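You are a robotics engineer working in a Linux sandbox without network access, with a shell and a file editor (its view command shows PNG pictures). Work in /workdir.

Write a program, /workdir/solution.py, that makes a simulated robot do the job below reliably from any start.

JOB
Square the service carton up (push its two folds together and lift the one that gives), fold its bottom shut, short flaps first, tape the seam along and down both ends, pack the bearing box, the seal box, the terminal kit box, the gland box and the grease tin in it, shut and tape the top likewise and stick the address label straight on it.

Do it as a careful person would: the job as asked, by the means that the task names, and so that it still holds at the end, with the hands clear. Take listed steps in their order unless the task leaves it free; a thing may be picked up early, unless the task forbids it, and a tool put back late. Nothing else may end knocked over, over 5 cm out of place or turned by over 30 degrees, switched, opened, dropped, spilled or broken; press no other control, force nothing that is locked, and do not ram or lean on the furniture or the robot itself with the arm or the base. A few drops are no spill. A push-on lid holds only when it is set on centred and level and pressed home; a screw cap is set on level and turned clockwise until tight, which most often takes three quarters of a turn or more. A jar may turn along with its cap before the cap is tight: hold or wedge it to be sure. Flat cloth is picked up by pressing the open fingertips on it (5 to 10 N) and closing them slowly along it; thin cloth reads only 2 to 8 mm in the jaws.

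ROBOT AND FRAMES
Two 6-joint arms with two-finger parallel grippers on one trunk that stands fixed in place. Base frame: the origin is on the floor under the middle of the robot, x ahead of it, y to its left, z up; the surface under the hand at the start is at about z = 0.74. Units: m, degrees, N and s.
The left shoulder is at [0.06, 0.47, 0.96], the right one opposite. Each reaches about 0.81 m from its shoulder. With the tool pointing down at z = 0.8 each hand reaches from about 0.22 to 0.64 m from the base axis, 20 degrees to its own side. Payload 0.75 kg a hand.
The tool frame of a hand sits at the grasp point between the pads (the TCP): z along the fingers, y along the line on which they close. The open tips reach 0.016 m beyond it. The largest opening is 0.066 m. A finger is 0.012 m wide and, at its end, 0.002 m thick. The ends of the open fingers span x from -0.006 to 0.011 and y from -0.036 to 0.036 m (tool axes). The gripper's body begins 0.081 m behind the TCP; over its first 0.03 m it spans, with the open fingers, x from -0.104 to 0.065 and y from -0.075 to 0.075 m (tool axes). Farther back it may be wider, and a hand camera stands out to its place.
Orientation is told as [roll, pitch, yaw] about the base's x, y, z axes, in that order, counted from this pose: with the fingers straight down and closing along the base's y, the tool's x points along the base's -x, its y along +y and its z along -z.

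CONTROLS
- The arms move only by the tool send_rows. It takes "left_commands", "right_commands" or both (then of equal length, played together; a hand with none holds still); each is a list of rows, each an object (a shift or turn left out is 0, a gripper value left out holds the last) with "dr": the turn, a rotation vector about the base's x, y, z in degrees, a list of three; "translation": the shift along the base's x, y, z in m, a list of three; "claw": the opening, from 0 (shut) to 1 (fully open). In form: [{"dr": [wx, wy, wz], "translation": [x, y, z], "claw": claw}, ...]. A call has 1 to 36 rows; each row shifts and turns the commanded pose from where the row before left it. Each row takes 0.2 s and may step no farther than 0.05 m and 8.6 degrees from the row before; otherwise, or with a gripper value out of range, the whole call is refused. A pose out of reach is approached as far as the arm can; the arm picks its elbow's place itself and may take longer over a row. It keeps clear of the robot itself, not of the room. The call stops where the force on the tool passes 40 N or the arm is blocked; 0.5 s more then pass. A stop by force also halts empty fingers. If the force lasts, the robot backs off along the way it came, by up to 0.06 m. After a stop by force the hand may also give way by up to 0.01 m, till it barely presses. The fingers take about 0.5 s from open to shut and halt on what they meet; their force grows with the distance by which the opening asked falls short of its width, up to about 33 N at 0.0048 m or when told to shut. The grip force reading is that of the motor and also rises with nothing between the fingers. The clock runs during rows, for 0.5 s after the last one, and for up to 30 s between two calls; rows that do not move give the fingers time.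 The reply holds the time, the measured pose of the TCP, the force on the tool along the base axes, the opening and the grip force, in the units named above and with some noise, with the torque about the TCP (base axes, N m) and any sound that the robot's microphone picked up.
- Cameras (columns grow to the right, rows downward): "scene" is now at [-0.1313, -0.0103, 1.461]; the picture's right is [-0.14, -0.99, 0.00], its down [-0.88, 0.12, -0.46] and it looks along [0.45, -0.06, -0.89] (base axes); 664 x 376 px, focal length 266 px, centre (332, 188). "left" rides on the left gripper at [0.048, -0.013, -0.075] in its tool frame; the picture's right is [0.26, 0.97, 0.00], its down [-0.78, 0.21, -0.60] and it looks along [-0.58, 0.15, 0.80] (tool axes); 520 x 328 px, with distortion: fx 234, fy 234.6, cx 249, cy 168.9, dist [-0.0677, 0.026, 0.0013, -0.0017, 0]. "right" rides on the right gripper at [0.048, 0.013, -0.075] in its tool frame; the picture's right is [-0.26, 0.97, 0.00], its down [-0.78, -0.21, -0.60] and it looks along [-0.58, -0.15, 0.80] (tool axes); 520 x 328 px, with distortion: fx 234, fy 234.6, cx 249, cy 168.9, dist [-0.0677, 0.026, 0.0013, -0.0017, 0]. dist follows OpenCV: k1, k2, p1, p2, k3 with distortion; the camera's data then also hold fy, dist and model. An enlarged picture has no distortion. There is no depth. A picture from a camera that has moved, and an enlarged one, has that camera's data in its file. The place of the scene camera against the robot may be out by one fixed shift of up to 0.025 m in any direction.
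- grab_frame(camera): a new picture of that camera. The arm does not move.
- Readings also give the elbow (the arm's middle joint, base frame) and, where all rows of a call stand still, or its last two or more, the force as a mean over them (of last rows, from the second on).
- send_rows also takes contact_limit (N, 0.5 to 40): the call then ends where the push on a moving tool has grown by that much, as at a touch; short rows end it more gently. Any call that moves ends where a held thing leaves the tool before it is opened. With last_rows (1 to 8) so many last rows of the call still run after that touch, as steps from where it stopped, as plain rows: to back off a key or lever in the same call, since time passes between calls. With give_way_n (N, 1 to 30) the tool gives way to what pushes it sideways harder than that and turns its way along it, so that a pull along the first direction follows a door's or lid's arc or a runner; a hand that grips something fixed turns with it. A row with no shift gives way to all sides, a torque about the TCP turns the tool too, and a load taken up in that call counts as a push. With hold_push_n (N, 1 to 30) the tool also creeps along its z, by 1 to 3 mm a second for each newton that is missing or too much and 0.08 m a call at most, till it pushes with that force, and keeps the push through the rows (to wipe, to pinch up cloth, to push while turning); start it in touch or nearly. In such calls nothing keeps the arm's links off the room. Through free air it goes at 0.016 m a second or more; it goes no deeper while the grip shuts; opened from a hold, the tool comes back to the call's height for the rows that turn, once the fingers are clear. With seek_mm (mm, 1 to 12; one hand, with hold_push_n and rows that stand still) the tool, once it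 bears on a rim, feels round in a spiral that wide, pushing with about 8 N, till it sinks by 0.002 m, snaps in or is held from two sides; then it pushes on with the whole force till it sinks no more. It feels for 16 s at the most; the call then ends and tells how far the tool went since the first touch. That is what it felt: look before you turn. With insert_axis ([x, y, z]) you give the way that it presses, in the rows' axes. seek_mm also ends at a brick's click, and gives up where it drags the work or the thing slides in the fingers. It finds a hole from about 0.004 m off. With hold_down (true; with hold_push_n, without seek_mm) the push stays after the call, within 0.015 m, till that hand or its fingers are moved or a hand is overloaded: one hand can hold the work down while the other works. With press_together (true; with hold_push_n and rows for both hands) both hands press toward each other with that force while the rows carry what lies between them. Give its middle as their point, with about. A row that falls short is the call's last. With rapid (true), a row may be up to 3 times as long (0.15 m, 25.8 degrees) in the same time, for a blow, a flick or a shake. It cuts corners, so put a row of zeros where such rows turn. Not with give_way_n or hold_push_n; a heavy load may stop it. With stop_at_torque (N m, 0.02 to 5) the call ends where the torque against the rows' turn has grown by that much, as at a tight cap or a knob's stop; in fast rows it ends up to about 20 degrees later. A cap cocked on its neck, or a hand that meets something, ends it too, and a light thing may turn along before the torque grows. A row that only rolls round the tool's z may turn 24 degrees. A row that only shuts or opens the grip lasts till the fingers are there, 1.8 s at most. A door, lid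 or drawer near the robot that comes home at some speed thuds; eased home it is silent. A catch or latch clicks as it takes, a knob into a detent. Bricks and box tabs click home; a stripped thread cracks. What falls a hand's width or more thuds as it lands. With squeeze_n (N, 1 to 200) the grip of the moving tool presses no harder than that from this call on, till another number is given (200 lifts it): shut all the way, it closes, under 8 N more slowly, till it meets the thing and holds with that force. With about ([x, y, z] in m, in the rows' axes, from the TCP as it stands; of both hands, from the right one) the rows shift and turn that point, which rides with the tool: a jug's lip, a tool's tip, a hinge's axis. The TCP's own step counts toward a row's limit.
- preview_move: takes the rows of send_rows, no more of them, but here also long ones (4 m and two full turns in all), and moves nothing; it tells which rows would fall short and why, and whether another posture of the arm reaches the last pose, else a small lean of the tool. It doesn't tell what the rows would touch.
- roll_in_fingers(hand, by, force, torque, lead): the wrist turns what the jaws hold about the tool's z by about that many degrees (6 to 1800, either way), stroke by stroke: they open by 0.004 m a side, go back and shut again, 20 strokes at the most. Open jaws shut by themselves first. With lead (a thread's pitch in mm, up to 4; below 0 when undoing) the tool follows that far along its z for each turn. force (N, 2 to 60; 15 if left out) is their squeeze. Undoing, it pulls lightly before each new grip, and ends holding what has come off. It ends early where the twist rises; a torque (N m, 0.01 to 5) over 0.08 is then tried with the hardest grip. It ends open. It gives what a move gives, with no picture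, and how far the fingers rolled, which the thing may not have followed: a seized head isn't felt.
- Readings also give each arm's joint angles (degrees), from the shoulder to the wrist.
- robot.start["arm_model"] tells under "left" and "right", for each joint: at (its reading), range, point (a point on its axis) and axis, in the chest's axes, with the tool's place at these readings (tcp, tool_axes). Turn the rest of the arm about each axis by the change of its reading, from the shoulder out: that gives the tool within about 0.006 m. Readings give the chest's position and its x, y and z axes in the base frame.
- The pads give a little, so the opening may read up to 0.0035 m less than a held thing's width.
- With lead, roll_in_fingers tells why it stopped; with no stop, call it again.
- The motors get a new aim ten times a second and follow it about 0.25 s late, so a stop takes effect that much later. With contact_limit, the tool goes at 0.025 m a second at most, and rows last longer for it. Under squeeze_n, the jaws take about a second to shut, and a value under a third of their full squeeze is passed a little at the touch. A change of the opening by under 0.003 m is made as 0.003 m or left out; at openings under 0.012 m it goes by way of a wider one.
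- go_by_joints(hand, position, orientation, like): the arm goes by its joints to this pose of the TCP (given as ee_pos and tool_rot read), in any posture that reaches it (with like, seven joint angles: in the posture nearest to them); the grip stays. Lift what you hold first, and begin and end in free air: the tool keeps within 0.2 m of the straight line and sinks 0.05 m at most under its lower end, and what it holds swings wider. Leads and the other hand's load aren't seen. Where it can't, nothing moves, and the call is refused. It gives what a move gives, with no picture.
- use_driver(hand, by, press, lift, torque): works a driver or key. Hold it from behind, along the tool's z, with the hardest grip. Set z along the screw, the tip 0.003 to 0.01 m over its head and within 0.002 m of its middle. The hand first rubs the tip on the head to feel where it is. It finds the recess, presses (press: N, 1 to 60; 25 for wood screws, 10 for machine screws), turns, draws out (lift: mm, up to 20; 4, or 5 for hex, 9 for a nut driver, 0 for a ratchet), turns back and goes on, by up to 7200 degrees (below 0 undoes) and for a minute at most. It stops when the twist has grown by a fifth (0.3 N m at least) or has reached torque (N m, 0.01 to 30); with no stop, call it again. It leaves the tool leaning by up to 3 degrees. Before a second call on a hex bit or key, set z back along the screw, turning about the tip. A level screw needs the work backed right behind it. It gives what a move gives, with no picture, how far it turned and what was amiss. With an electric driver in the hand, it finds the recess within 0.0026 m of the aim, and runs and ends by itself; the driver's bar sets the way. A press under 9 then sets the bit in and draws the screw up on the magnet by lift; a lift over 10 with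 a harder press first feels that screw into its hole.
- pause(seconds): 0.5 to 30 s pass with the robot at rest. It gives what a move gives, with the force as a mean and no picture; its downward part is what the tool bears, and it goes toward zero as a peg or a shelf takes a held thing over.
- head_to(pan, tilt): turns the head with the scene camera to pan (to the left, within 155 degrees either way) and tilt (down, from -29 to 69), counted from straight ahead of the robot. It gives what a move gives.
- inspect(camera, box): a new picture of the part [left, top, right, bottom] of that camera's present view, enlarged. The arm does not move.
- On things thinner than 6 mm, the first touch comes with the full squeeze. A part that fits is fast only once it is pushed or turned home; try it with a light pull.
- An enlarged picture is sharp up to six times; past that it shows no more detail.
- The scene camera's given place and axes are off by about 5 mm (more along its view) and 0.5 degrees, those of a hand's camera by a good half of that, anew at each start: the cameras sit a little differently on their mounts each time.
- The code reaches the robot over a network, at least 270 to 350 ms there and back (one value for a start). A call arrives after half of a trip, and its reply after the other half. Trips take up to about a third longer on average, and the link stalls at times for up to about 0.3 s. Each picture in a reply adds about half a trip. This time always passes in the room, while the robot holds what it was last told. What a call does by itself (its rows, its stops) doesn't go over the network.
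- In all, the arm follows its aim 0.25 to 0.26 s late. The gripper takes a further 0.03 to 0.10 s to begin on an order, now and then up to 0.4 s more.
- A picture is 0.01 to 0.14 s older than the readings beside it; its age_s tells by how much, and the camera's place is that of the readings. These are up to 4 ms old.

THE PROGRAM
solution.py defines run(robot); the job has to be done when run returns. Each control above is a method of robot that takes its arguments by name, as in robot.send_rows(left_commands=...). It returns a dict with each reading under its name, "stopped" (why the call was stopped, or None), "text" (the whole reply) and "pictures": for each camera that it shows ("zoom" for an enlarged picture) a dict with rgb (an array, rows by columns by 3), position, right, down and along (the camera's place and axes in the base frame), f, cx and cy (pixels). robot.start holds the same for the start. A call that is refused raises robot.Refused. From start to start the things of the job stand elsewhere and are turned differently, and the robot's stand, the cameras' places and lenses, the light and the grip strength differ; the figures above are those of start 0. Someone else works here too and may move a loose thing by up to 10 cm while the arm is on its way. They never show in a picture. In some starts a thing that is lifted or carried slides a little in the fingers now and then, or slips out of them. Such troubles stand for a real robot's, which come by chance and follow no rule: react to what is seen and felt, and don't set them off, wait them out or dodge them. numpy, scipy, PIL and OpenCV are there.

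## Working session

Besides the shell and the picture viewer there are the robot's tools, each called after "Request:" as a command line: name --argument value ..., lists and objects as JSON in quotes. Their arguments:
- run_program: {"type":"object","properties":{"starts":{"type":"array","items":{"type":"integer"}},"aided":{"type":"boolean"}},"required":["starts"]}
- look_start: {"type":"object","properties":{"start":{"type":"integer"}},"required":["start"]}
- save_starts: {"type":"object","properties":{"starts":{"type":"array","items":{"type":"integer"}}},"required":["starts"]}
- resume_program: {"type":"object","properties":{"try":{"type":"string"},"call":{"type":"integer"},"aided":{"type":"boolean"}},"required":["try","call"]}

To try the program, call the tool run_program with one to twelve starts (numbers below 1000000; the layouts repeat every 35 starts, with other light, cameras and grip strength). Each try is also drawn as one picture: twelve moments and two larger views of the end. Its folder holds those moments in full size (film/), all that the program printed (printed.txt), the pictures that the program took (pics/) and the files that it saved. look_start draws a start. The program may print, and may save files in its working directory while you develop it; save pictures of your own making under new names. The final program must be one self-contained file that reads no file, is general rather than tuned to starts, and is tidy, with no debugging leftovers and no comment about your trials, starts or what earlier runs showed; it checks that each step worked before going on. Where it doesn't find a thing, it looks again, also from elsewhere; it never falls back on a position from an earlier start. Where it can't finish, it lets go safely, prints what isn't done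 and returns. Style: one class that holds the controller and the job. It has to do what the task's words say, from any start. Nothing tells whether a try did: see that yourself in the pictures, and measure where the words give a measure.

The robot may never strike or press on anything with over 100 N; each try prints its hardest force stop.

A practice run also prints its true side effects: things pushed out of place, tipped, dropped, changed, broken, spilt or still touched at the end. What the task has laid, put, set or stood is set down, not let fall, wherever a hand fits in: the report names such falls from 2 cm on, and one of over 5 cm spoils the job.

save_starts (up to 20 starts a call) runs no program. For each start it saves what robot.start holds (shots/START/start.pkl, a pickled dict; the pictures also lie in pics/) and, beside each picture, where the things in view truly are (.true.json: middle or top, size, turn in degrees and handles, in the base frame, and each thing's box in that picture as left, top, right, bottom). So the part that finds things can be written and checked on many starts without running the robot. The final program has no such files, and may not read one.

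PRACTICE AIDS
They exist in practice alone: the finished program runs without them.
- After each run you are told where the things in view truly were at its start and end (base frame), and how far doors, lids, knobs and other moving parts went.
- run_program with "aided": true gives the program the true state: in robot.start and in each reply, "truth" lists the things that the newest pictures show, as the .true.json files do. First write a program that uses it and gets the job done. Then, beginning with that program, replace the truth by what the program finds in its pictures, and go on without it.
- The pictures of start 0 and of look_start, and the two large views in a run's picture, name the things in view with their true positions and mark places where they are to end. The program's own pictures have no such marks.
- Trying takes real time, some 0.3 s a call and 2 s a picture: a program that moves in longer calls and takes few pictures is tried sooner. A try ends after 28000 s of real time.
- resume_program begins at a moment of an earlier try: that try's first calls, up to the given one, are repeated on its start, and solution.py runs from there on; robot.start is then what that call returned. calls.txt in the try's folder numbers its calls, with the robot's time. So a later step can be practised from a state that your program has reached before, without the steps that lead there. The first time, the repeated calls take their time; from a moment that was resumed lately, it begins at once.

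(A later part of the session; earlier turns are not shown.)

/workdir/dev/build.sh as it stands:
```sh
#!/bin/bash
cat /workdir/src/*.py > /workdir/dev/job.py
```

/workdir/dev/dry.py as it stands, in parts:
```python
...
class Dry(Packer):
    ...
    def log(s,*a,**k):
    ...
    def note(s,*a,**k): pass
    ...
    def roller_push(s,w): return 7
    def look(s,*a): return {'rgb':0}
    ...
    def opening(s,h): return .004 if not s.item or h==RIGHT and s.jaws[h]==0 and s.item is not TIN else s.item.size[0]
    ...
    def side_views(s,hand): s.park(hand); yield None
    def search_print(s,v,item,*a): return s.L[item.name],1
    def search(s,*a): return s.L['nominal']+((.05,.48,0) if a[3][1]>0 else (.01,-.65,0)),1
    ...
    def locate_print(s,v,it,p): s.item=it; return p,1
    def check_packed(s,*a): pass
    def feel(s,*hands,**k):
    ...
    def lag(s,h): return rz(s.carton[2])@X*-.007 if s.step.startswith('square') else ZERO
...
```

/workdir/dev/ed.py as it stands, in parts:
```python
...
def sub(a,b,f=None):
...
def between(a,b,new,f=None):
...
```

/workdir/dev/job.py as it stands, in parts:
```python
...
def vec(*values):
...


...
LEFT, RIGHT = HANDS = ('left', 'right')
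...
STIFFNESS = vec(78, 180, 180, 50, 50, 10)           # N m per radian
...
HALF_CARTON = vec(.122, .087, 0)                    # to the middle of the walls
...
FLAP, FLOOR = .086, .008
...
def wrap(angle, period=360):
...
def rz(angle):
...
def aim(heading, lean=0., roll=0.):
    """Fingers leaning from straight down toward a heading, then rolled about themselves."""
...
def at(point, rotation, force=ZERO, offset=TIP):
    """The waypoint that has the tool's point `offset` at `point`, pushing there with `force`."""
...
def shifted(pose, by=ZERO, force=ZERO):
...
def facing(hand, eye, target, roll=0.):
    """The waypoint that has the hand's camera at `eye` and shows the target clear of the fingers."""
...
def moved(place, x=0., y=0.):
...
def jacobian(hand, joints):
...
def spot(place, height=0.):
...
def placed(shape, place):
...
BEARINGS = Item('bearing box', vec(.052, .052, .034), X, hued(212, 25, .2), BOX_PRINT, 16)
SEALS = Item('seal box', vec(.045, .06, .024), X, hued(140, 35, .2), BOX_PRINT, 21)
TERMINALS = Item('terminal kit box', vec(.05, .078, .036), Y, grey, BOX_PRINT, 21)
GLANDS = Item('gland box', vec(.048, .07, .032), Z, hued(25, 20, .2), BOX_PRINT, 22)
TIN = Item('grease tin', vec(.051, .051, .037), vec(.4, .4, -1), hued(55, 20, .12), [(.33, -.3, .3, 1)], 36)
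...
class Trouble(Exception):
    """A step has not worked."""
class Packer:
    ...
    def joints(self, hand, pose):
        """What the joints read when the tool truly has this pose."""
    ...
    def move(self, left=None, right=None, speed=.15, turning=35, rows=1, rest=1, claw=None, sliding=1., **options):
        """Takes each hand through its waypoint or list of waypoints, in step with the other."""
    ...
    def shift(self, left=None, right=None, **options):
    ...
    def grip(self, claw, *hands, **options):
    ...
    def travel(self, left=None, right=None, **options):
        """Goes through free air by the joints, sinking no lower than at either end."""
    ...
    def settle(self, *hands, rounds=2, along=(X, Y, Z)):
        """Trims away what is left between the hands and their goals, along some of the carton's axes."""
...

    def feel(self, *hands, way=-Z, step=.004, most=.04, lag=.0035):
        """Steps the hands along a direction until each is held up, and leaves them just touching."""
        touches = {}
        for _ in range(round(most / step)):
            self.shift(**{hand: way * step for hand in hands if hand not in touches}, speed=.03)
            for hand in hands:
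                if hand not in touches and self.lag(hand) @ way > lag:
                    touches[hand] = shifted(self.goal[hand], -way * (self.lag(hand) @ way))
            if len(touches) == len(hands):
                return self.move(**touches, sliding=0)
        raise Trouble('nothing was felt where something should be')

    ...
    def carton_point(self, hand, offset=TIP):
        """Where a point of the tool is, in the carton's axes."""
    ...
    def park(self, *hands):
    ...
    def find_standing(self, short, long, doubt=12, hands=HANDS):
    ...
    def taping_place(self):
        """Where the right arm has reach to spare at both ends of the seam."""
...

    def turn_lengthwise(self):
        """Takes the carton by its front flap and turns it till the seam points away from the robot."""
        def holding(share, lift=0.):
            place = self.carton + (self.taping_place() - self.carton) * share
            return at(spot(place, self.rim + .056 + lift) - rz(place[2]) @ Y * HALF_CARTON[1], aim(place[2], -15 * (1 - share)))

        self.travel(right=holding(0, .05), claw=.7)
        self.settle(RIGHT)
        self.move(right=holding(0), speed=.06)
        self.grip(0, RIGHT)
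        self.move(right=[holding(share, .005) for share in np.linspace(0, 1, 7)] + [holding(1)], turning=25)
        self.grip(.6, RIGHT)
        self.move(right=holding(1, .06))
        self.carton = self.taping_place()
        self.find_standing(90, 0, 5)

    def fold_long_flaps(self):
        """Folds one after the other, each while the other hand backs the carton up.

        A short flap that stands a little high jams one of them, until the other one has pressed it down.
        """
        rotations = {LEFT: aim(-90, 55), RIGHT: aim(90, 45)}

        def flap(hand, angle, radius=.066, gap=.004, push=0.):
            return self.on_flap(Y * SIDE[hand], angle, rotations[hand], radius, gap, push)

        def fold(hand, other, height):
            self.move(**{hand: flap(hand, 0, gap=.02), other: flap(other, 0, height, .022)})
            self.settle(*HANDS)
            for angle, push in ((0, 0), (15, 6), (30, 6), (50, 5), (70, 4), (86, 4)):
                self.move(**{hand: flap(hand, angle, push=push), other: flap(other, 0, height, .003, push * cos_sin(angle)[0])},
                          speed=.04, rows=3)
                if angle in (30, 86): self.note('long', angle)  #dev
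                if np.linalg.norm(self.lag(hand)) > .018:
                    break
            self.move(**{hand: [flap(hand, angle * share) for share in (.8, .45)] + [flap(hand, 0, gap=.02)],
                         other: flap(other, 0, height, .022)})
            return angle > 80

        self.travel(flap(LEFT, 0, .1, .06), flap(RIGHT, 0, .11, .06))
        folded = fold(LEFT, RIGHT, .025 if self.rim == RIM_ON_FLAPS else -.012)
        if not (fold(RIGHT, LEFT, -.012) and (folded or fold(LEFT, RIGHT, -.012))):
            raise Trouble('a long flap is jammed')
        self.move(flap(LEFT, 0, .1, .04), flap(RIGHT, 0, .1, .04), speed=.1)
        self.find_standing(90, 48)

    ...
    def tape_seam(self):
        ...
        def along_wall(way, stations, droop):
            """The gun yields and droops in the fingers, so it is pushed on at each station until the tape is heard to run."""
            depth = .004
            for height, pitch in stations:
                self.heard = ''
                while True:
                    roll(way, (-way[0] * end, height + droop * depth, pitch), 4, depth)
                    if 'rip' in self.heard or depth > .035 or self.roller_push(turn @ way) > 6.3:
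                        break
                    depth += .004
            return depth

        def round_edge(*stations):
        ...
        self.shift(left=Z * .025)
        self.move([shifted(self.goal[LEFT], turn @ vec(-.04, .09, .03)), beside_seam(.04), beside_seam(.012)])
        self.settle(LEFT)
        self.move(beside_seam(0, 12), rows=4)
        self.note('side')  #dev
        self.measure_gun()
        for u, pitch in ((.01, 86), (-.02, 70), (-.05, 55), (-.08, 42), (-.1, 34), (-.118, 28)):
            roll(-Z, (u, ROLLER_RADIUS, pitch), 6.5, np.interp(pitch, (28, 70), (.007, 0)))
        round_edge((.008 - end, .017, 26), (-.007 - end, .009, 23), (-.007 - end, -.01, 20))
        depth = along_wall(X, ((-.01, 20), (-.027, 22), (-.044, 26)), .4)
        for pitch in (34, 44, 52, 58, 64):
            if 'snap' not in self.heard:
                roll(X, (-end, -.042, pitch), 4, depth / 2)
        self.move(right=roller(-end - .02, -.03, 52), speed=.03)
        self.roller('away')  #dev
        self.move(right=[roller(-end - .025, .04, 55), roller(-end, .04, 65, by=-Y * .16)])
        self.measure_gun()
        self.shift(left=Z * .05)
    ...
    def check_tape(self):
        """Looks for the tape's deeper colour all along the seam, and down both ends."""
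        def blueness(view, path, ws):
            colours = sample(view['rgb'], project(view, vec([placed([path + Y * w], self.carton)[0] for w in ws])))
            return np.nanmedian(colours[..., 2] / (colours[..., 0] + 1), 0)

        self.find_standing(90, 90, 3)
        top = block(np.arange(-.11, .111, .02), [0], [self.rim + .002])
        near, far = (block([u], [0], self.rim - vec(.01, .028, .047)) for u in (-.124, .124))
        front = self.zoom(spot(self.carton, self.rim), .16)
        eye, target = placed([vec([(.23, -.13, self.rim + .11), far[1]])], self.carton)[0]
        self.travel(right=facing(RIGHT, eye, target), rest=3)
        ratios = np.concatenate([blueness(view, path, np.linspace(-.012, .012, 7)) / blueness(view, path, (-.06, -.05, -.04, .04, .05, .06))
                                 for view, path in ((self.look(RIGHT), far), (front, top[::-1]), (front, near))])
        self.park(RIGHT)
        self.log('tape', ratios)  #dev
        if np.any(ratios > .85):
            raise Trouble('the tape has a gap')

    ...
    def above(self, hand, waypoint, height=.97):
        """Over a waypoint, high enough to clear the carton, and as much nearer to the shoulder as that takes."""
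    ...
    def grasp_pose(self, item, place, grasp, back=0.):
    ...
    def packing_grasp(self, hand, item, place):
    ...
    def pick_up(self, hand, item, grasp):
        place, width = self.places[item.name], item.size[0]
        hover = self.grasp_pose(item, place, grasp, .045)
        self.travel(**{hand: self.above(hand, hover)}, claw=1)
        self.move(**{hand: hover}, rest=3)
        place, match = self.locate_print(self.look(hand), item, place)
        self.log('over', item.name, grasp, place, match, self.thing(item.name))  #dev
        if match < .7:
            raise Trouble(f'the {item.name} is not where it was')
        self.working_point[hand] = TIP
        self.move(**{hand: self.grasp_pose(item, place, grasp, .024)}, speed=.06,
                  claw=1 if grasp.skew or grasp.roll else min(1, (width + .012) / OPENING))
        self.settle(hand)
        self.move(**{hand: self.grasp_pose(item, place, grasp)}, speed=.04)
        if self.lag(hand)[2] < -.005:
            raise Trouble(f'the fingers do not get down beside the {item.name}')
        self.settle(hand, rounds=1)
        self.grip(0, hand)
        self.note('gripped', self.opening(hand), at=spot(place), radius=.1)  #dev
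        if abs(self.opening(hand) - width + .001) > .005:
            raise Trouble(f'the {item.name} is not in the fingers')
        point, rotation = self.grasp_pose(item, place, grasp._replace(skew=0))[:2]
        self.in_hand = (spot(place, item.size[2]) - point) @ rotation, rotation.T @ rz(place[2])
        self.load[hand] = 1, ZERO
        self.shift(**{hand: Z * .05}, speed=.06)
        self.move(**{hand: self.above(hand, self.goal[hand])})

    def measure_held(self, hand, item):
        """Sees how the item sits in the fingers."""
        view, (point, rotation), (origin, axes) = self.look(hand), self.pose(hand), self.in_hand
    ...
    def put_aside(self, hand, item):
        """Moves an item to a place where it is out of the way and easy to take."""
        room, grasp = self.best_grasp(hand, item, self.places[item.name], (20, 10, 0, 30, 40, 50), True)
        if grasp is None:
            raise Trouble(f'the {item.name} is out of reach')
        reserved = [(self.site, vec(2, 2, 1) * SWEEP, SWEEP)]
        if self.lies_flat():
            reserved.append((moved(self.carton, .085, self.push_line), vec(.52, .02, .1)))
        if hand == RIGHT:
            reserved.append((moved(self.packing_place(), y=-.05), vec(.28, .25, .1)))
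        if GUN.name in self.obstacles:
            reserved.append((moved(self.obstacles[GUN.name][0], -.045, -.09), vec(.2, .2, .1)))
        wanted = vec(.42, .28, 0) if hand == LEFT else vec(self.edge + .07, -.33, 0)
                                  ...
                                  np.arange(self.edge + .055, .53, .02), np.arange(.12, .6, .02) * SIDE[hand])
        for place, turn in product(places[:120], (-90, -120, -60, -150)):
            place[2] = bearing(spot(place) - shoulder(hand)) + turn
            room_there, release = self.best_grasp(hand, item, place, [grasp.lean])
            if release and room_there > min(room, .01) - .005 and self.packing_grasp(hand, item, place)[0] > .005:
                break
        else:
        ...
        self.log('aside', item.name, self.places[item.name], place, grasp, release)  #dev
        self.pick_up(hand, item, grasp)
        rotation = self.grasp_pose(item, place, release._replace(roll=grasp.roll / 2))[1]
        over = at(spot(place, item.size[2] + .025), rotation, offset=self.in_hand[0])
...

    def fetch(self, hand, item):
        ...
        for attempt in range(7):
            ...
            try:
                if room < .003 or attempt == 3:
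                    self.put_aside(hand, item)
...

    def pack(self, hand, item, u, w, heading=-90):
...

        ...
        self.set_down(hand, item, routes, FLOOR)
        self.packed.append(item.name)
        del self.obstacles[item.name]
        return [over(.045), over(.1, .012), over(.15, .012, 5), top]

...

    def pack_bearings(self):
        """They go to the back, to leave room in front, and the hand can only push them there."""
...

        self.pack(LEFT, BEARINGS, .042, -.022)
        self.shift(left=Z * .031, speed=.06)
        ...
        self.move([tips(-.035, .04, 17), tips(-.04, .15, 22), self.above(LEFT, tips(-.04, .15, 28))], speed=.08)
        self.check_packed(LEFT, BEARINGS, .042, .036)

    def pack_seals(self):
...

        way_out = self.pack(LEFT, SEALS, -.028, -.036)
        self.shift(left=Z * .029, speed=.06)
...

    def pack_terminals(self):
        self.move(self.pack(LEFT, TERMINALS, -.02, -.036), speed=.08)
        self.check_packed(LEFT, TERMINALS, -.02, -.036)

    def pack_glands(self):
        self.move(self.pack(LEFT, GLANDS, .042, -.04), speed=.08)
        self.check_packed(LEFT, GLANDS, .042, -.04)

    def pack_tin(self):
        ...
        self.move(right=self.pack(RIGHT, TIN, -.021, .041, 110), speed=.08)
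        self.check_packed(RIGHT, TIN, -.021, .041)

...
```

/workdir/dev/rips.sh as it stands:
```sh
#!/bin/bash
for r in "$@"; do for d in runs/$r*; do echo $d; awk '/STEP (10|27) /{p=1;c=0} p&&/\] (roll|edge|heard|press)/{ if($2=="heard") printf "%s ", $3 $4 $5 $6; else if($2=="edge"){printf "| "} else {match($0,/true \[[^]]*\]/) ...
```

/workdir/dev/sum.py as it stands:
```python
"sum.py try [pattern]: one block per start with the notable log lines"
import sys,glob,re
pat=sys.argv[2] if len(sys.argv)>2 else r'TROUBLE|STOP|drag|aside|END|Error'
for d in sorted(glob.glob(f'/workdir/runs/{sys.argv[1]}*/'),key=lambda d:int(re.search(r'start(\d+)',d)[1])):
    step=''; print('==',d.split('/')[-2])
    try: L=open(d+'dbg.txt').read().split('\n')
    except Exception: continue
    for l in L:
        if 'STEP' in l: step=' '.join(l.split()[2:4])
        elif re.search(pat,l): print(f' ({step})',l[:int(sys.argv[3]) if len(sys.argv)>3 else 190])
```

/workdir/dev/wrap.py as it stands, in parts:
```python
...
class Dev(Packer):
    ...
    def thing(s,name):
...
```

View /workdir/dev/v.png

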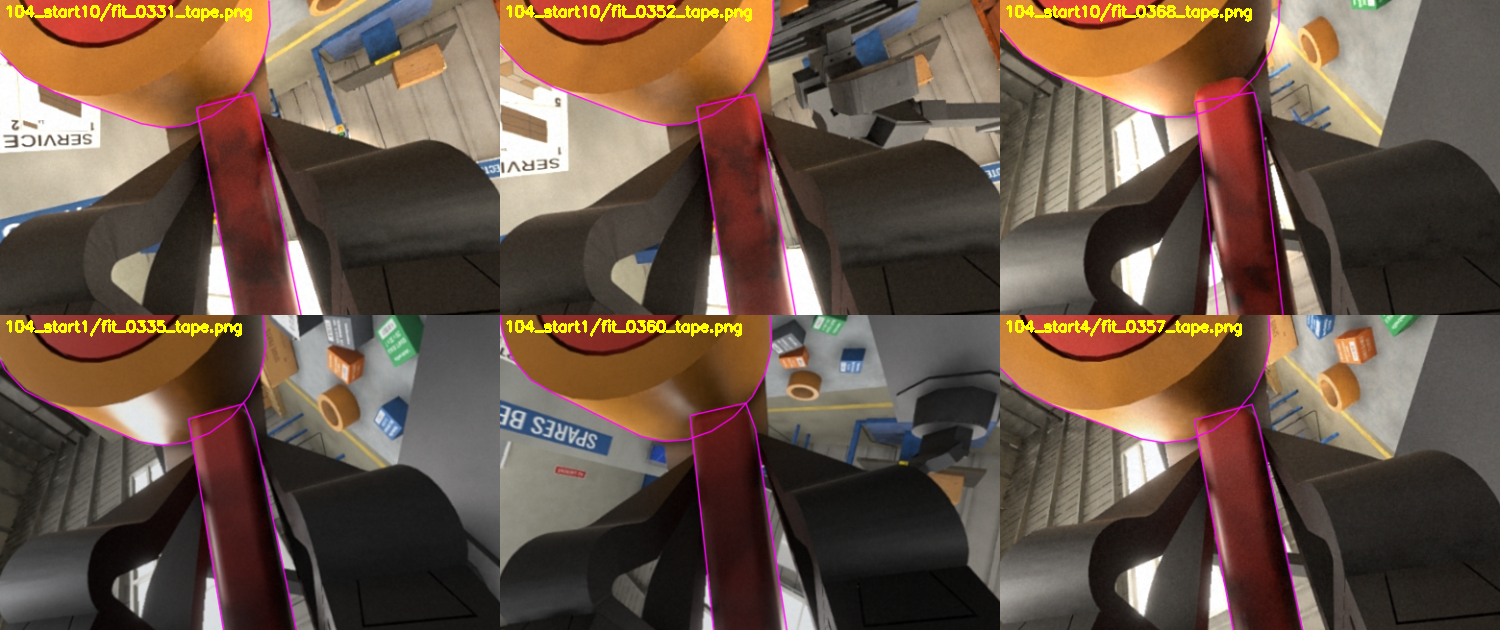

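```bash
cd /workdir; python3 dev/show.py 104_start5 190 198 | cut -c1-200; awk '/STEP 4 /,/STEP 5/' runs/104_start5/dbg.txt | cut -c1-170; for n in 1 4 10; do grep -A1 -h "STEP [67] " runs/104_start$n/dbg.txt | grep carton | cut -c1-130; grep -B1 -h "STEP 6 " runs/104_start$n/dbg.txt | grep carton | cut -c1-130; done;  grep -B1 -h "STEP [67] " runs/095_start5/dbg.txt | grep carton | cut -c1-130
```

```text
190 r 28 p[0.312, -0.054, 1.044] F[-6.0, -11.0, -3.0] q[56.0, 17.0, 0.0, 72.0, 6.0, 79.0, 146.0] None
191 r 2 p[0.313, -0.053, 1.048] F[-1.0, -2.0, -6.0] q[56.0, 17.0, 0.0, 71.0, 6.0, 80.0, 146.0] None
192 r 2 p[0.314, -0.054, 1.046] F[8.0, 13.0, 4.0] q[56.0, 17.0, 0.0, 72.0, 6.0, 79.0, 146.0] None
193 r 6 p[0.313, -0.055, 0.996] F[2.0, 2.0, 5.0] q[56.0, 17.0, 0.0, 80.0, 6.0, 70.0, 145.0] None
194 r 5 p[0.313, -0.055, 0.995] F[1.0, 2.0, 7.0] q[56.0, 17.0, 0.0, 81.0, 6.0, 70.0, 144.0] None
195 r 21 p[0.336, -0.132, 1.003] F[6.0, 7.0, 14.0] q[52.0, 15.0, 0.0, 81.0, -2.0, 83.0, 81.0] None
196 r 5 p[0.334, -0.134, 0.997] F[1.0, -1.0, 2.0] q[52.0, 15.0, 0.0, 82.0, -3.0, 83.0, 81.0] None
197 r 3 p[0.334, -0.135, 1.052] F[-4.0, -7.0, -7.0] q[52.0, 15.0, 0.0, 72.0, -3.0, 94.0, 81.0] None
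198 l 19 p[0.291, 0.259, 1.116] F[2.0, -2.0, 1.0] q[30.0, -18.0, 0.0, 101.0, 19.0, 84.0, -46.0] r 19 p[0.3, -0.265, 1.112] F[8.0, 5.0, 5.0] q[32.0, -15.0, 0.0, 98.0, 13.0, 87.0, -40.0] None
[127] STEP 4 stand_up t 272
[136] gripped 3m 3m | lag -1 -3 2; -1 0 0; | [435m -67m 742m -90 0] lb=-3 rw=92
[139] stood 3m 3m | lag 1 -1 0; 1 -2 2; | [394m -38m 937m -91 91] lb=-36 rb=-38 rw=91
[150] carton [398m -53m -91.8 -20.2 -21.5 3.2 -624m] [541m 659m 669m] | [399m -50m 921m -91 90] lb=-20 rb=-20 rw=88
[150] STEP 5 fold_short_bottom_flaps t 316.1
[217] carton [356m -59m -29.5 90.2 88.5 -1183m -706m] [455m 633m 828m] | [350m -63m 921m -30 90] ft=1 lb=93 rb=92 rw=89
[206] carton [336m -46m -89.8 89.7 89.5 618m 667m] [598m 718m 739m] | [333m -46m 921m -90 90] lb=93 rb=92 rw=89
[232] carton [351m -59m -28.1 90.3 88.5 -973m -1.3] [358m 608m 801m] | [352m -59m 921m -28 90] ft=1 lb=93 lt=1 rb=92 rw=89
[220] carton [328m -20m -88.5 89.4 88.9 -294m 2.6] [517m 571m 683m] | [330m -19m 921m -89 90] lb=93 lt=1 rb=92 rw=89
[243] carton [361m -57m -27.5 90.2 89.5 -852m -1.4] [386m 462m 752m] | [354m -58m 921m -28 90] ft=1 lb=93 rb=92 rw=88
[231] carton [348m -42m -92.6 90 89.8 242m 2.6] [551m 618m 698m] | [346m -42m 921m -93 90] lb=93 rb=92 rw=88
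[223] carton [403m 9m -87.5 89.6 89.6 -1243m 1131m] [441m 730m 738m] | [401m 11m 921m -87 90] lb=92 rb=93 rw=88
[235] carton [416m -29m -26.8 90.1 89.3 -752m -603m] [482m 736m 829m] | [413m -27m 921m -27 90] ft=1 lb=92 rb=92 rw=88
```

```bash
cd /workdir; awk '/STEP 16 /,0' runs/104_start10/dbg.txt | head -32 | cut -c1-190; python3 dev/show.py 104_start10 681 740 -q
```

```text
[679] STEP 16 pack_bearings t 1324.5
[681]   seen seal box 910m [336m 248m 291.8] [343m 243m 752m -69 0]
[681]   seen terminal kit box 869m [442m 197m 82.1] [448m 191m 758m 81 0]
[681]   seen gland box 831m [628m 277m 133.3] [634m 267m 756m 133 0]
[681]   seen address label 768m [573m 147m 265.7] [576m 138m 815m -95 0]
[681] room 1m [360 24 0 0 0]
[681] aside bearing box [322m 160m 293.4] [441m 300m -114] [360 30 -20 0 0] [180 30 0 0 0]
[684] over bearing box [360 30 -20 0 0] [329m 160m 292.8] 919m [328m 156m 757m -68 0]
[691] gripped 58m | lag 0 0 0; 0 2 -1; | [352m -14m 748m -156 90] bb=90 bt=-7 fb=90 ft=-42 lb=90 rb=90 rw=88
[691] TROUBLE in fetch the bearing box is not in the fingers
[697]   seen seal box 909m [336m 248m 291.9] [343m 243m 752m -69 0]
[697]   seen terminal kit box 869m [442m 197m 82] [448m 191m 758m 81 0]
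[697]   seen gland box 828m [628m 277m 133.6] [634m 267m 756m 133 0]
[697]   seen address label 771m [573m 147m 265.6] [576m 138m 815m -95 0]
[697] room -6m [360 24 0 0 0]
[697] aside bearing box [327m 156m 291.7] [441m 300m -114] [360 30 0 0 0] [180 30 0 0 0]
[700] over bearing box [360 30 0 0 0] [333m 155m 290.9] 929m [332m 151m 757m -70 0]
[707] gripped 52m | lag -2 1 0; 0 2 -2; | [353m -15m 749m -156 91] bb=89 bt=-7 fb=90 ft=-42 lb=90 rb=90 rw=88
[708] STOP stopped in row 5 (left hand): the held thing left the tool; the commanded pose is now the measured one []
[708] TROUBLE in fetch a move was cut short (stopped in row 5 (left hand): the held thing left the tool; the commanded pose is now the measured one)
[714]   seen seal box 909m [336m 248m 291.9] [343m 243m 752m -69 0]
[714]   seen terminal kit box 872m [442m 197m 81.9] [448m 191m 758m 81 0]
[714]   seen gland box 826m [628m 276m 133.5] [634m 267m 756m 133 0]
[714]   seen address label 772m [573m 147m 265.7] [576m 138m 815m -95 0]
[714] room -6m [360 24 0 0 0]
[714] aside bearing box [329m 156m 293] [441m 300m -114] [360 30 0 0 0] [180 30 0 0 0]
[717] over bearing box [360 30 0 0 0] [335m 156m 292.4] 930m [334m 152m 757m -68 0]
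[724] gripped 52m | lag -1 1 0; -1 -0 0; | [352m -15m 749m -156 90] bb=89 bt=-7 fb=90 ft=-42 lb=90 rb=90 rw=88
[736] rests at 0m
[738] set | lag 1 -2 -0; -1 0 1; | [352m -15m 749m -156 90] bb=89 bt=-7 fb=90 ft=-42 lb=90 rb=90 rw=88
[741]   seen bearing box 895m [433m 303m 66.3] [441m 297m 757m 65 0]
[741]   seen seal box 910m [336m 248m 291.8] [343m 243m 752m -69 0]
```

View /workdir/dev/v.png

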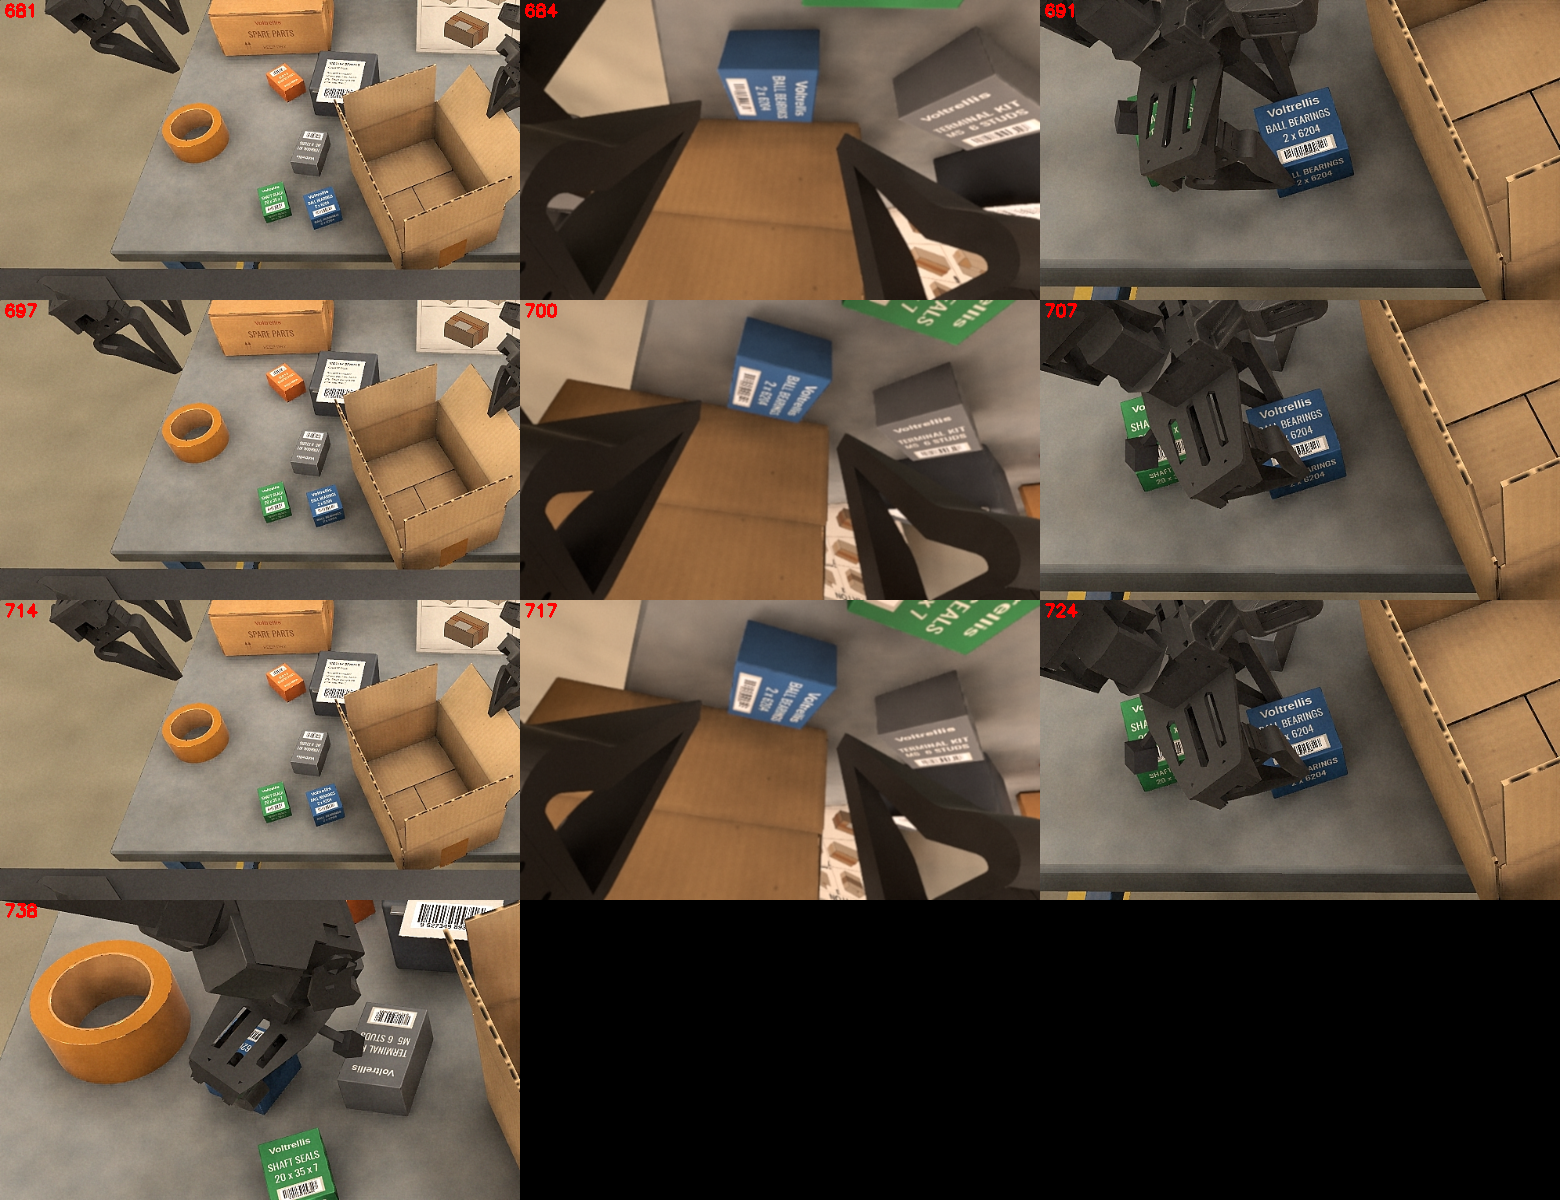

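```bash
cd /workdir; cat > /tmp/e5.py <<'E'
from ed import *
between("    def feel(self","        raise Trouble('nothing was felt",'''    def feel(self, *hands, step=.004, most=.04, lag=.0035):
        """Steps the hands down until each is held up, and leaves them just touching. A folded arm is stiff: it steps less."""
        levers = [jacobian(hand, self.joints(hand, self.goal[hand]))[2] for hand in hands]
        step, touches = np.clip(min(9 * lever ** 2 @ (1 / STIFFNESS) for lever in levers), .002, step), {}
        for _ in range(round(most / step)):
            self.shift(**{hand: -Z * step for hand in hands if hand not in touches}, speed=.03)
            for hand in set(hands) - set(touches):
                if (held_up := -self.lag(hand)[2]) > (.0015 if self.reading[hand + '_ft_force'][2] > 14 else lag):
                    touches[hand] = shifted(self.goal[hand], Z * held_up)
            if len(touches) == len(hands):
                return self.move(**touches, sliding=0)
''')
sub('''                    if 'rip' in self.heard or depth > .035 or self.roller_push(turn @ way) > 6.3:
''','''                    if (push := self.roller_push(turn @ way)) < -2:
                        raise Trouble('the roller has not got onto the end of the carton')
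                    if 'rip' in self.heard or depth > .035 or push > 6.3:
''')
sub("""        round_edge((.008 - end, .017, 26), (-.007 - end, .009, 23), (-.007 - end, -.01, 20))
""","""        round_edge((.008 - end, .018, 27), (-.016 - end, .01, 25), (-.016 - end, -.004, 22))
        round_edge((-.008 - end, -.011, 20))
""")
between("    def turn_lengthwise(self):","    def fold_long_flaps",'''    def turn_lengthwise(self):
        """Takes the carton by its front flap and turns it till the seam points away from the robot."""
        def holding(share, lift=0.):
            place = self.carton + (goal - self.carton) * share
            return at(spot(place, self.rim + .056 + lift) - rz(place[2]) @ Y * HALF_CARTON[1], aim(place[2], (place[2] - goal[2]) / 4))

        goal = self.taping_place()
        for _ in range(3):
            self.travel(right=holding(0, .05), claw=.7)
            self.settle(RIGHT)
            self.move(right=holding(0), speed=.06)
            self.grip(0, RIGHT)
            for share in np.linspace(0, 1, 7):
                self.move(right=holding(share, .005), speed=.05, turning=25, rest=0)
                self.note('turn', share, self.carton_point(RIGHT))  #dev
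            self.move(right=holding(1))
            self.settle(RIGHT)
            self.grip(.6, RIGHT)
            self.move(right=holding(1, .06))
            self.carton = goal
            self.find_standing(90, 0, 5)
            if np.all(np.abs(self.carton - goal) < (.012, .015, 4)):
                return
        raise Trouble('the carton does not stay where it is put')

''')
# grasps
sub('''        if abs(self.opening(hand) - width + .001) > .005:
            raise Trouble(f'the {item.name} is not in the fingers')
        point, rotation = self.grasp_pose(item, place, grasp._replace(skew=0))[:2]
''','''        if not -.006 < self.opening(hand) - width < (.009 if grasp.skew or grasp.roll else .004):
            raise Trouble(f'the {item.name} is not in the fingers')
        grasp = grasp._replace(skew=grasp.skew * (self.opening(hand) > width + .003))
        point, rotation = self.grasp_pose(item, place, grasp)[:2]
''')
sub('''        self.move(**{hand: self.above(hand, self.goal[hand])})

    def measure_held''','''        self.move(**{hand: self.above(hand, self.goal[hand])})
        return grasp

    def measure_held''')
sub('''        self.pick_up(hand, item, grasp)
        rotation = self.grasp_pose(item, place, release._replace(roll=grasp.roll / 2))[1]''','''        grasp = self.pick_up(hand, item, grasp)
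        rotation = self.grasp_pose(item, place, release._replace(skew=grasp.skew, roll=grasp.roll / 2))[1]''')
sub("""        if grasp is None:
            raise Trouble(f'the {item.name} is out of reach')""","""        if room < -.012:
            raise Trouble(f'the hand cannot get at the {item.name}')""")
sub("for place, turn in product(places[:120], (-90, -120, -60, -150)):","for least, place, turn in product((.009, .004), places[:120], (-90, -120, -60, -150)):")
sub("self.packing_grasp(hand, item, place)[0] > .005","self.packing_grasp(hand, item, place)[0] > least")
sub("if room < .003 or attempt == 3:","if room < .003 * (attempt == 0) or attempt == 3:")
sub("""        self.packed.append(item.name)
        del self.obstacles""","""        del self.obstacles""")
between("    def check_packed(","    def pack_bearings",'''    def check_packed(self, item, u, w):
        """Looks into the carton whether the item lies flat in its place."""
        self.travel(facing(LEFT, *placed([vec((-.02, .05, .32), (-.01, -.01, 0))], self.carton)[0]), claw=1, rest=3)
        place, match = self.search_print(self.look(LEFT), item._replace(size=item.size + Z * FLOOR), moved(self.carton, u, w), (.06, .06))
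        self.log('packed', item.name, match and (spot(place) - spot(self.carton)) @ rz(self.carton[2]), match and wrap(place[2] - self.carton[2], 90), match, self.thing(item.name))  #dev
        if match < .6:
            if self.__class__.__name__ == 'Packer':  #dev
                pass  #dev
            raise Trouble(f'the {item.name} does not lie in its place')
        self.packed.append(item.name)

''')
sub("""            if self.__class__.__name__ == 'Packer':  #dev
                pass  #dev
""","""            return self.packed.append(item.name)  #dev
""")
for a in ('LEFT, BEARINGS','LEFT, SEALS','LEFT, TERMINALS','LEFT, GLANDS'): sub('self.check_packed('+a,'self.check_packed('+a[6:])
sub("        self.check_packed(RIGHT, TIN","        self.park(RIGHT)\n        self.check_packed(TIN")
E
PYTHONPATH=dev python3 /tmp/e5.py; sed -i '/def check_packed(s,\*a): pass/d; s/def search_print(s,v,item,\*a): return s.L\[item.name\],1/def search_print(s,v,item,*a): return s.L[item.name],1/' dev/dry.py; OMP_NUM_THREADS=1 timeout 550 python3 dev/dry.py -c -q 0 2 5 10 | cut -c1-400;  python3 dev/go.py 104_start5 6
```

```text
0  | drag [  0.383   0.018 -87.   ] by [-0.028  0.     0.   ] ; FAIL pack_bearings a pose is out of reach [1687, 1667]
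2  | make_room: aside grease tin [ 0.361 -0.211]->[ 0.36 -0.26] ; FAIL pack_bearings a pose is out of reach [1687, 1667]
5  | pack_bearings: aside bearing box [0.411 0.154]->[0.37 0.2 ] ; FAIL pack_bearings a pose is out of reach [1687, 1667]
10  | drag [   0.45    -0.097 -104.   ] by [0.    0.025 0.   ] ; pack_bearings: aside bearing box [0.328 0.156]->[0.44 0.3 ] ; FAIL pack_bearings a pose is out of reach [1687, 1667]
make_room               left   stretch 0.576 (10) margin 10 q2 (10)
square_up               right  stretch 0.565 (2) margin 23 q-2 (2)
fold_long_flaps         left   stretch 0.565 (5) margin 26 q-2 (5)
tape_seam               right  stretch 0.536 (5) margin 33 q-2 (5)
tape_seam               left   stretch 0.566 (5) margin 28 q-5 (0)
open_front_flap         right  stretch 0.557 (5) margin 19 q-2 (5)
pack_bearings           left   stretch 0.569 (5) margin 10 q-5 (2)
(189, 'send_rows', 'send_rows')
resume 104_start5 189
```

```bash
cd /workdir; sed -i 's/vec((-.02, .05, .32), (-.01, -.01, 0))/vec((-.03, .1, .31), (-.01, -.05, 0))/' src/50_pack.py; OMP_NUM_THREADS=1 timeout 550 python3 dev/dry.py -c -q 0 2 5 10 22 | cut -c1-400;  python3 dev/go.py 104_start5 6
```

```text
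make_room               left   stretch 0.576 (10) margin 10 q2 (10)
square_up               right  stretch 0.571 (22) margin 21 q-2 (22)
fold_long_flaps         left   stretch 0.565 (5) margin 26 q-2 (5)
tape_seam               right  stretch 0.536 (5) margin 32 q-2 (22)
tape_seam               left   stretch 0.566 (5) margin 28 q-5 (0)
open_front_flap         right  stretch 0.557 (5) margin 19 q-2 (5)
pack_bearings           left   stretch 0.569 (5) margin 10 q-5 (2)
pack_seals              left   stretch 0.567 (5) margin 14 q-2 (5)
pack_terminals          left   stretch 0.567 (5) margin 10 q-5 (2)
pack_glands             left   stretch 0.567 (5) margin 9 q-5 (10)
pack_tin                left   stretch 0.567 (5) margin 34 q-2 (5)
close_front_flap        right  stretch 0.562 (22) margin 25 q5 (22)
tape_seamT              right  stretch 0.518 (22) margin 21 q-5 (0)
tape_seamT              left   stretch 0.547 (5) margin 13 q-5 (22)
NEAR pack_glands left feeder 1 [(3, 10)]
(189, 'send_rows', 'send_rows')
resume 104_start5 189
```

Request:
resume_program --try "104_start5" --call 189 --aided true

```text
start 5: the program ran to its end; ended at 2002 s after 879 calls; force stops 0; side effects: none; picture: runs/105_start5/film.png
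truly, at the start (base frame, m): service carton middle [0.438, -0.051, 0.742], turned -90.0 degrees; bearing box middle [0.411, 0.154, 0.757], turned 45.0 degrees; service carton inside top [0.393, -0.051, 0.828], turned -90.0 degrees; seal box middle [0.429, 0.295, 0.752], turned 166.0 degrees; terminal kit box middle [0.554, 0.199, 0.758], turned -22.0 degrees; gland box middle [0.598, 0.343, 0.756], turned 84.0 degrees; grease tin middle [0.47, -0.403, 0.758], turned -115.0 degrees; address label middle [0.664, 0.208, 0.815], turned -82.0 degrees; parcel tape roll middle [0.54, 0.465, 0.764], turned -90.0 degrees; service carton left bottom flap middle [0.348, -0.016, 0.749], turned to 0.0 degrees (shut 90.0, open 0.0); service carton front bottom flap middle [0.344, -0.051, 0.742], turned to 0.0 degrees (shut 90.0, open 0.0); label feeder middle [0.69, 0.211, 0.777], turned -82.0 degrees; service carton left wall middle [0.438, -0.016, 0.749], turned to 2.0 degrees (shut 90.0, open 0.0); service carton back bottom flap middle [0.344, -0.221, 0.752], turned to 0.0 degrees (shut 90.0, open 0.0); service carton left top flap middle [0.528, -0.016, 0.749], turned to 0.0 degrees (shut 90.0, open 0.0); service carton back wall middle [0.438, -0.221, 0.752], turned to 178.0 degrees (shut 90.0, open 0.0)
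truly, at the end (base frame, m): service carton middle [0.333, -0.136, 0.792], turned 153.0 degrees; address label middle [0.353, -0.096, 0.845], turned -118.0 degrees; service carton front top flap middle [0.353, -0.098, 0.843], turned to 90.3 degrees (shut 90.0, open 0.0); service carton left top flap middle [0.444, -0.095, 0.839], turned to 90.0 degrees (shut 90.0, open 0.0); service carton right top flap middle [0.304, -0.024, 0.839], turned to 90.0 degrees (shut 90.0, open 0.0); service carton back top flap middle [0.396, -0.022, 0.843], turned to 89.8 degrees (shut 90.0, open 0.0); service carton left wall middle [0.482, -0.116, 0.792], turned to 90.9 degrees (shut 90.0, open 0.0); service carton right wall middle [0.266, -0.003, 0.792], turned to 90.9 degrees (shut 90.0, open 0.0); service carton back wall middle [0.416, 0.017, 0.792], turned to 89.1 degrees (shut 90.0, open 0.0)
truly, parts that move: service carton left bottom flap turns from 90 (shut) to 0 (open) degrees: 0 at the start, -41.8 to 151.3 on the way, 89.7 at the end; service carton front bottom flap turns from 90 (shut) to 0 (open) degrees: 0 at the start, -0.8 to 90.3 on the way, 90 at the end; service carton left wall turns from 90 (shut) to 0 (open) degrees: 2 at the start, 2 to 135 on the way, 90.9 at the end; service carton back bottom flap turns from 90 (shut) to 0 (open) degrees: 0 at the start, 0 to 90.3 on the way, 90 at the end; service carton left top flap turns from 90 (shut) to 0 (open) degrees: 0 at the start, -0.5 to 131.7 on the way, 90 at the end; service carton back wall turns from 90 (shut) to 0 (open) degrees: 178 at the start, 45 to 178 on the way, 89.1 at the end; service carton front top flap turns from 90 (shut) to 0 (open) degrees: 0 at the start, -73.7 to 90.3 on the way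, 90.3 at the end; service carton back top flap turns from 90 (shut) to 0 (open) degrees: 0 at the start, -28.8 to 90.3 on the way, 89.8 at the end
END 32
```

```bash
cd /workdir; python3 dev/sum.py 105 'TROUBLE|STOP|drag|aside|packed|rests|\] tape \[|turn |stuck|hanging|\] short \|' 170; dev/rips.sh 105 | cut -c1-700
```

```text
== 105_start5
 (6 turn_lengthwise) [196] turn 0 [1m -87m 248m] | lag 5 1 2; 0 1 0; | [398m -55m 923m -91 91] lb=92 rb=92 rw=88
 (6 turn_lengthwise) [198] turn 167m [16m -88m 249m] | lag 5 1 3; -1 0 -1; | [396m -58m 925m -82 90] lb=92 rb=92 rw=88
 (6 turn_lengthwise) [200] turn 333m [32m -90m 250m] | lag 5 1 2; 0 -0 -2; | [393m -61m 928m -72 89] lb=92 rb=92 rw=88
 (6 turn_lengthwise) [202] turn 500m [48m -89m 250m] | lag 5 1 2; 2 1 -2; | [388m -62m 930m -62 87] fb=2 lb=92 rb=92 rw=88
 (6 turn_lengthwise) [204] turn 667m [60m -83m 251m] | lag 5 1 2; 1 -1 -3; | [385m -61m 931m -51 87] fb=2 ft=1 lb=92 rb=92 rw=88
 (6 turn_lengthwise) [206] turn 833m [70m -77m 252m] | lag 5 1 2; 1 -2 -4; | [382m -59m 933m -41 87] fb=2 ft=2 lb=92 rb=92 rw=88
 (6 turn_lengthwise) [208] turn 1 [78m -69m 252m] | lag 5 1 2; 2 -3 -4; | [378m -58m 933m -31 87] fb=2 ft=2 lb=92 rb=92 rw=88
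 (6 turn_lengthwise) [222] turn 0 [0m -88m 245m] | lag 5 0 1; 0 1 3; | [396m -64m 923m -32 91] lb=92 rb=92 rw=88
 (6 turn_lengthwise) [224] turn 167m [-3m -87m 247m] | lag 5 0 1; -1 -1 1; | [393m -61m 923m -32 91] lb=92 rb=92 rw=88
 (6 turn_lengthwise) [226] turn 333m [-5m -89m 247m] | lag 5 0 1; -2 -0 1; | [391m -62m 923m -32 91] lb=92 rb=92 rw=88
 (6 turn_lengthwise) [228] turn 500m [-9m -90m 247m] | lag 5 0 1; -2 -1 1; | [386m -60m 923m -32 91] lb=92 rb=92 rw=88
 (6 turn_lengthwise) [230] turn 667m [-13m -92m 246m] | lag 5 0 1; -2 -1 2; | [382m -60m 923m -31 91] lb=92 rb=92 rw=88
 (6 turn_lengthwise) [232] turn 833m [-17m -94m 246m] | lag 6 0 1; -2 -1 2; | [377m -59m 923m -31 91] lb=92 rb=92 rw=88
 (6 turn_lengthwise) [234] turn 1 [-20m -96m 246m] | lag 6 0 1; -1 -0 2; | [373m -58m 923m -31 91] lb=92 rb=92 rw=88
 (12 check_tape) [414] tape [614m 664m 658m 448m 440m 441m 450m 462m 489m 503m 518m 537m 514m 526m 521m 438m 448m 445m]
 (16 pack_bearings) [496] aside bearing box [406m 156m 45.2] [393m 200m -129] [180 40 0 0 -12m] [360 40 0 0 0]
 (16 pack_bearings) [510] STOP stopped in row 13 (left hand): the held thing left the tool; the commanded pose is now the measured one []
 (16 pack_bearings) [510] TROUBLE in fetch a move was cut short (stopped in row 13 (left hand): the held thing left the tool; the commanded pose is now the measured one)
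 (16 pack_bearings) [547] rests at 7m
 (16 pack_bearings) [558] packed bearing box [39m 36m 0] -919m 885m [393m 25m 765m 25 0]
 (17 pack_seals) [591] rests at 8m
 (17 pack_seals) [602] packed seal box [-90m -38m 0] 5.5 849m [304m -98m 760m -150 0]
 (18 pack_terminals) [604] aside terminal kit box [547m 197m 338.7] [413m 280m -118.3] [90 20 -20 0 0] [90 20 0 0 0]
 (18 pack_terminals) [626] rests at -1m
 (18 pack_terminals) [663] rests at 8m
 (18 pack_terminals) [668] packed terminal kit box 0 0 0 [369m -65m 765m -155 6]
 (19 pack_glands) [702] rests at 6m
 (19 pack_glands) [707] packed gland box [37m -39m 0] -2.6 853m [423m -44m 764m 25 8]
 (20 pack_tin) [747] rests at 13m
 (20 pack_tin) [753] packed grease tin [-17m 37m 0] 34.4 932m [336m -4m 765m 60 6]
 (22 fold_short_top_flaps) [810] short | lag -2 2 -5; 15 -22 -1; | [367m -48m 748m 120 90] bb=90 bt=-6 fb=89 lb=90 lt=132 rb=90 rt=144 rw=88
 (29 check_tape) [1017] tape [694m 694m 683m 449m 475m 501m 515m 532m 518m 517m 527m 530m 534m 548m 548m 458m 480m 501m]
 (31 stick_label) [1038] hanging [3m 0m 2m -5.7 1.9 1.3] 592m [360m -103m 910m -117 34] [363m -103m 912m]
 (31 stick_label) [1068] stuck [352m -98m -117.7] 898m [353m -96m 845m -118 0] | lag 1 -0 1; 2 0 3; | [372m -60m 748m 152 90] bb=90 bt=90 fb=90 ft=90 lb=90 lt=90 rb=90 rt=90 rw=91
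runs/105_start5
| rip (4m 4.5 w-2 h-48) rip (4m 3.8 w4 h-28) (4m 3 w5 h-8) rip (8m 4.3 w3 h-7) | rip .-1 rip .-1 rip .-1 rip .-1 rip,rip .-1 rip .-2 rip .-1 rip,rip .-1 rip .-1 rip .-0 | | rip (4m 4.3 w-1 h-11) rip (4m 2.9 w1 h-26) rip (4m 3.7 w1 h-46) (2m 3.9 w2 h-46) (2m 4 w0 h-45) snap (2m 3.8 w0 h-44) 
| rip (4m 4.9 w1 h-47) rip (4m 4.2 w2 h-29) rip (4m 3.6 w5 h-9) | rip .3 rip .3 rip .1 rip .2 rip .-1 rip .-0 rip,rip .0 rip .2 rip .1 rip .0 | | rip (4m 3.4 w1 h-9) rip (4m 3.3 w-0 h-27) rip (4m 3.1 w0 h-45) (2m 3.5 w2 h-45) (2m 2.9 w3 h-42) snap (2m 2.9 w4 h-43) 
```

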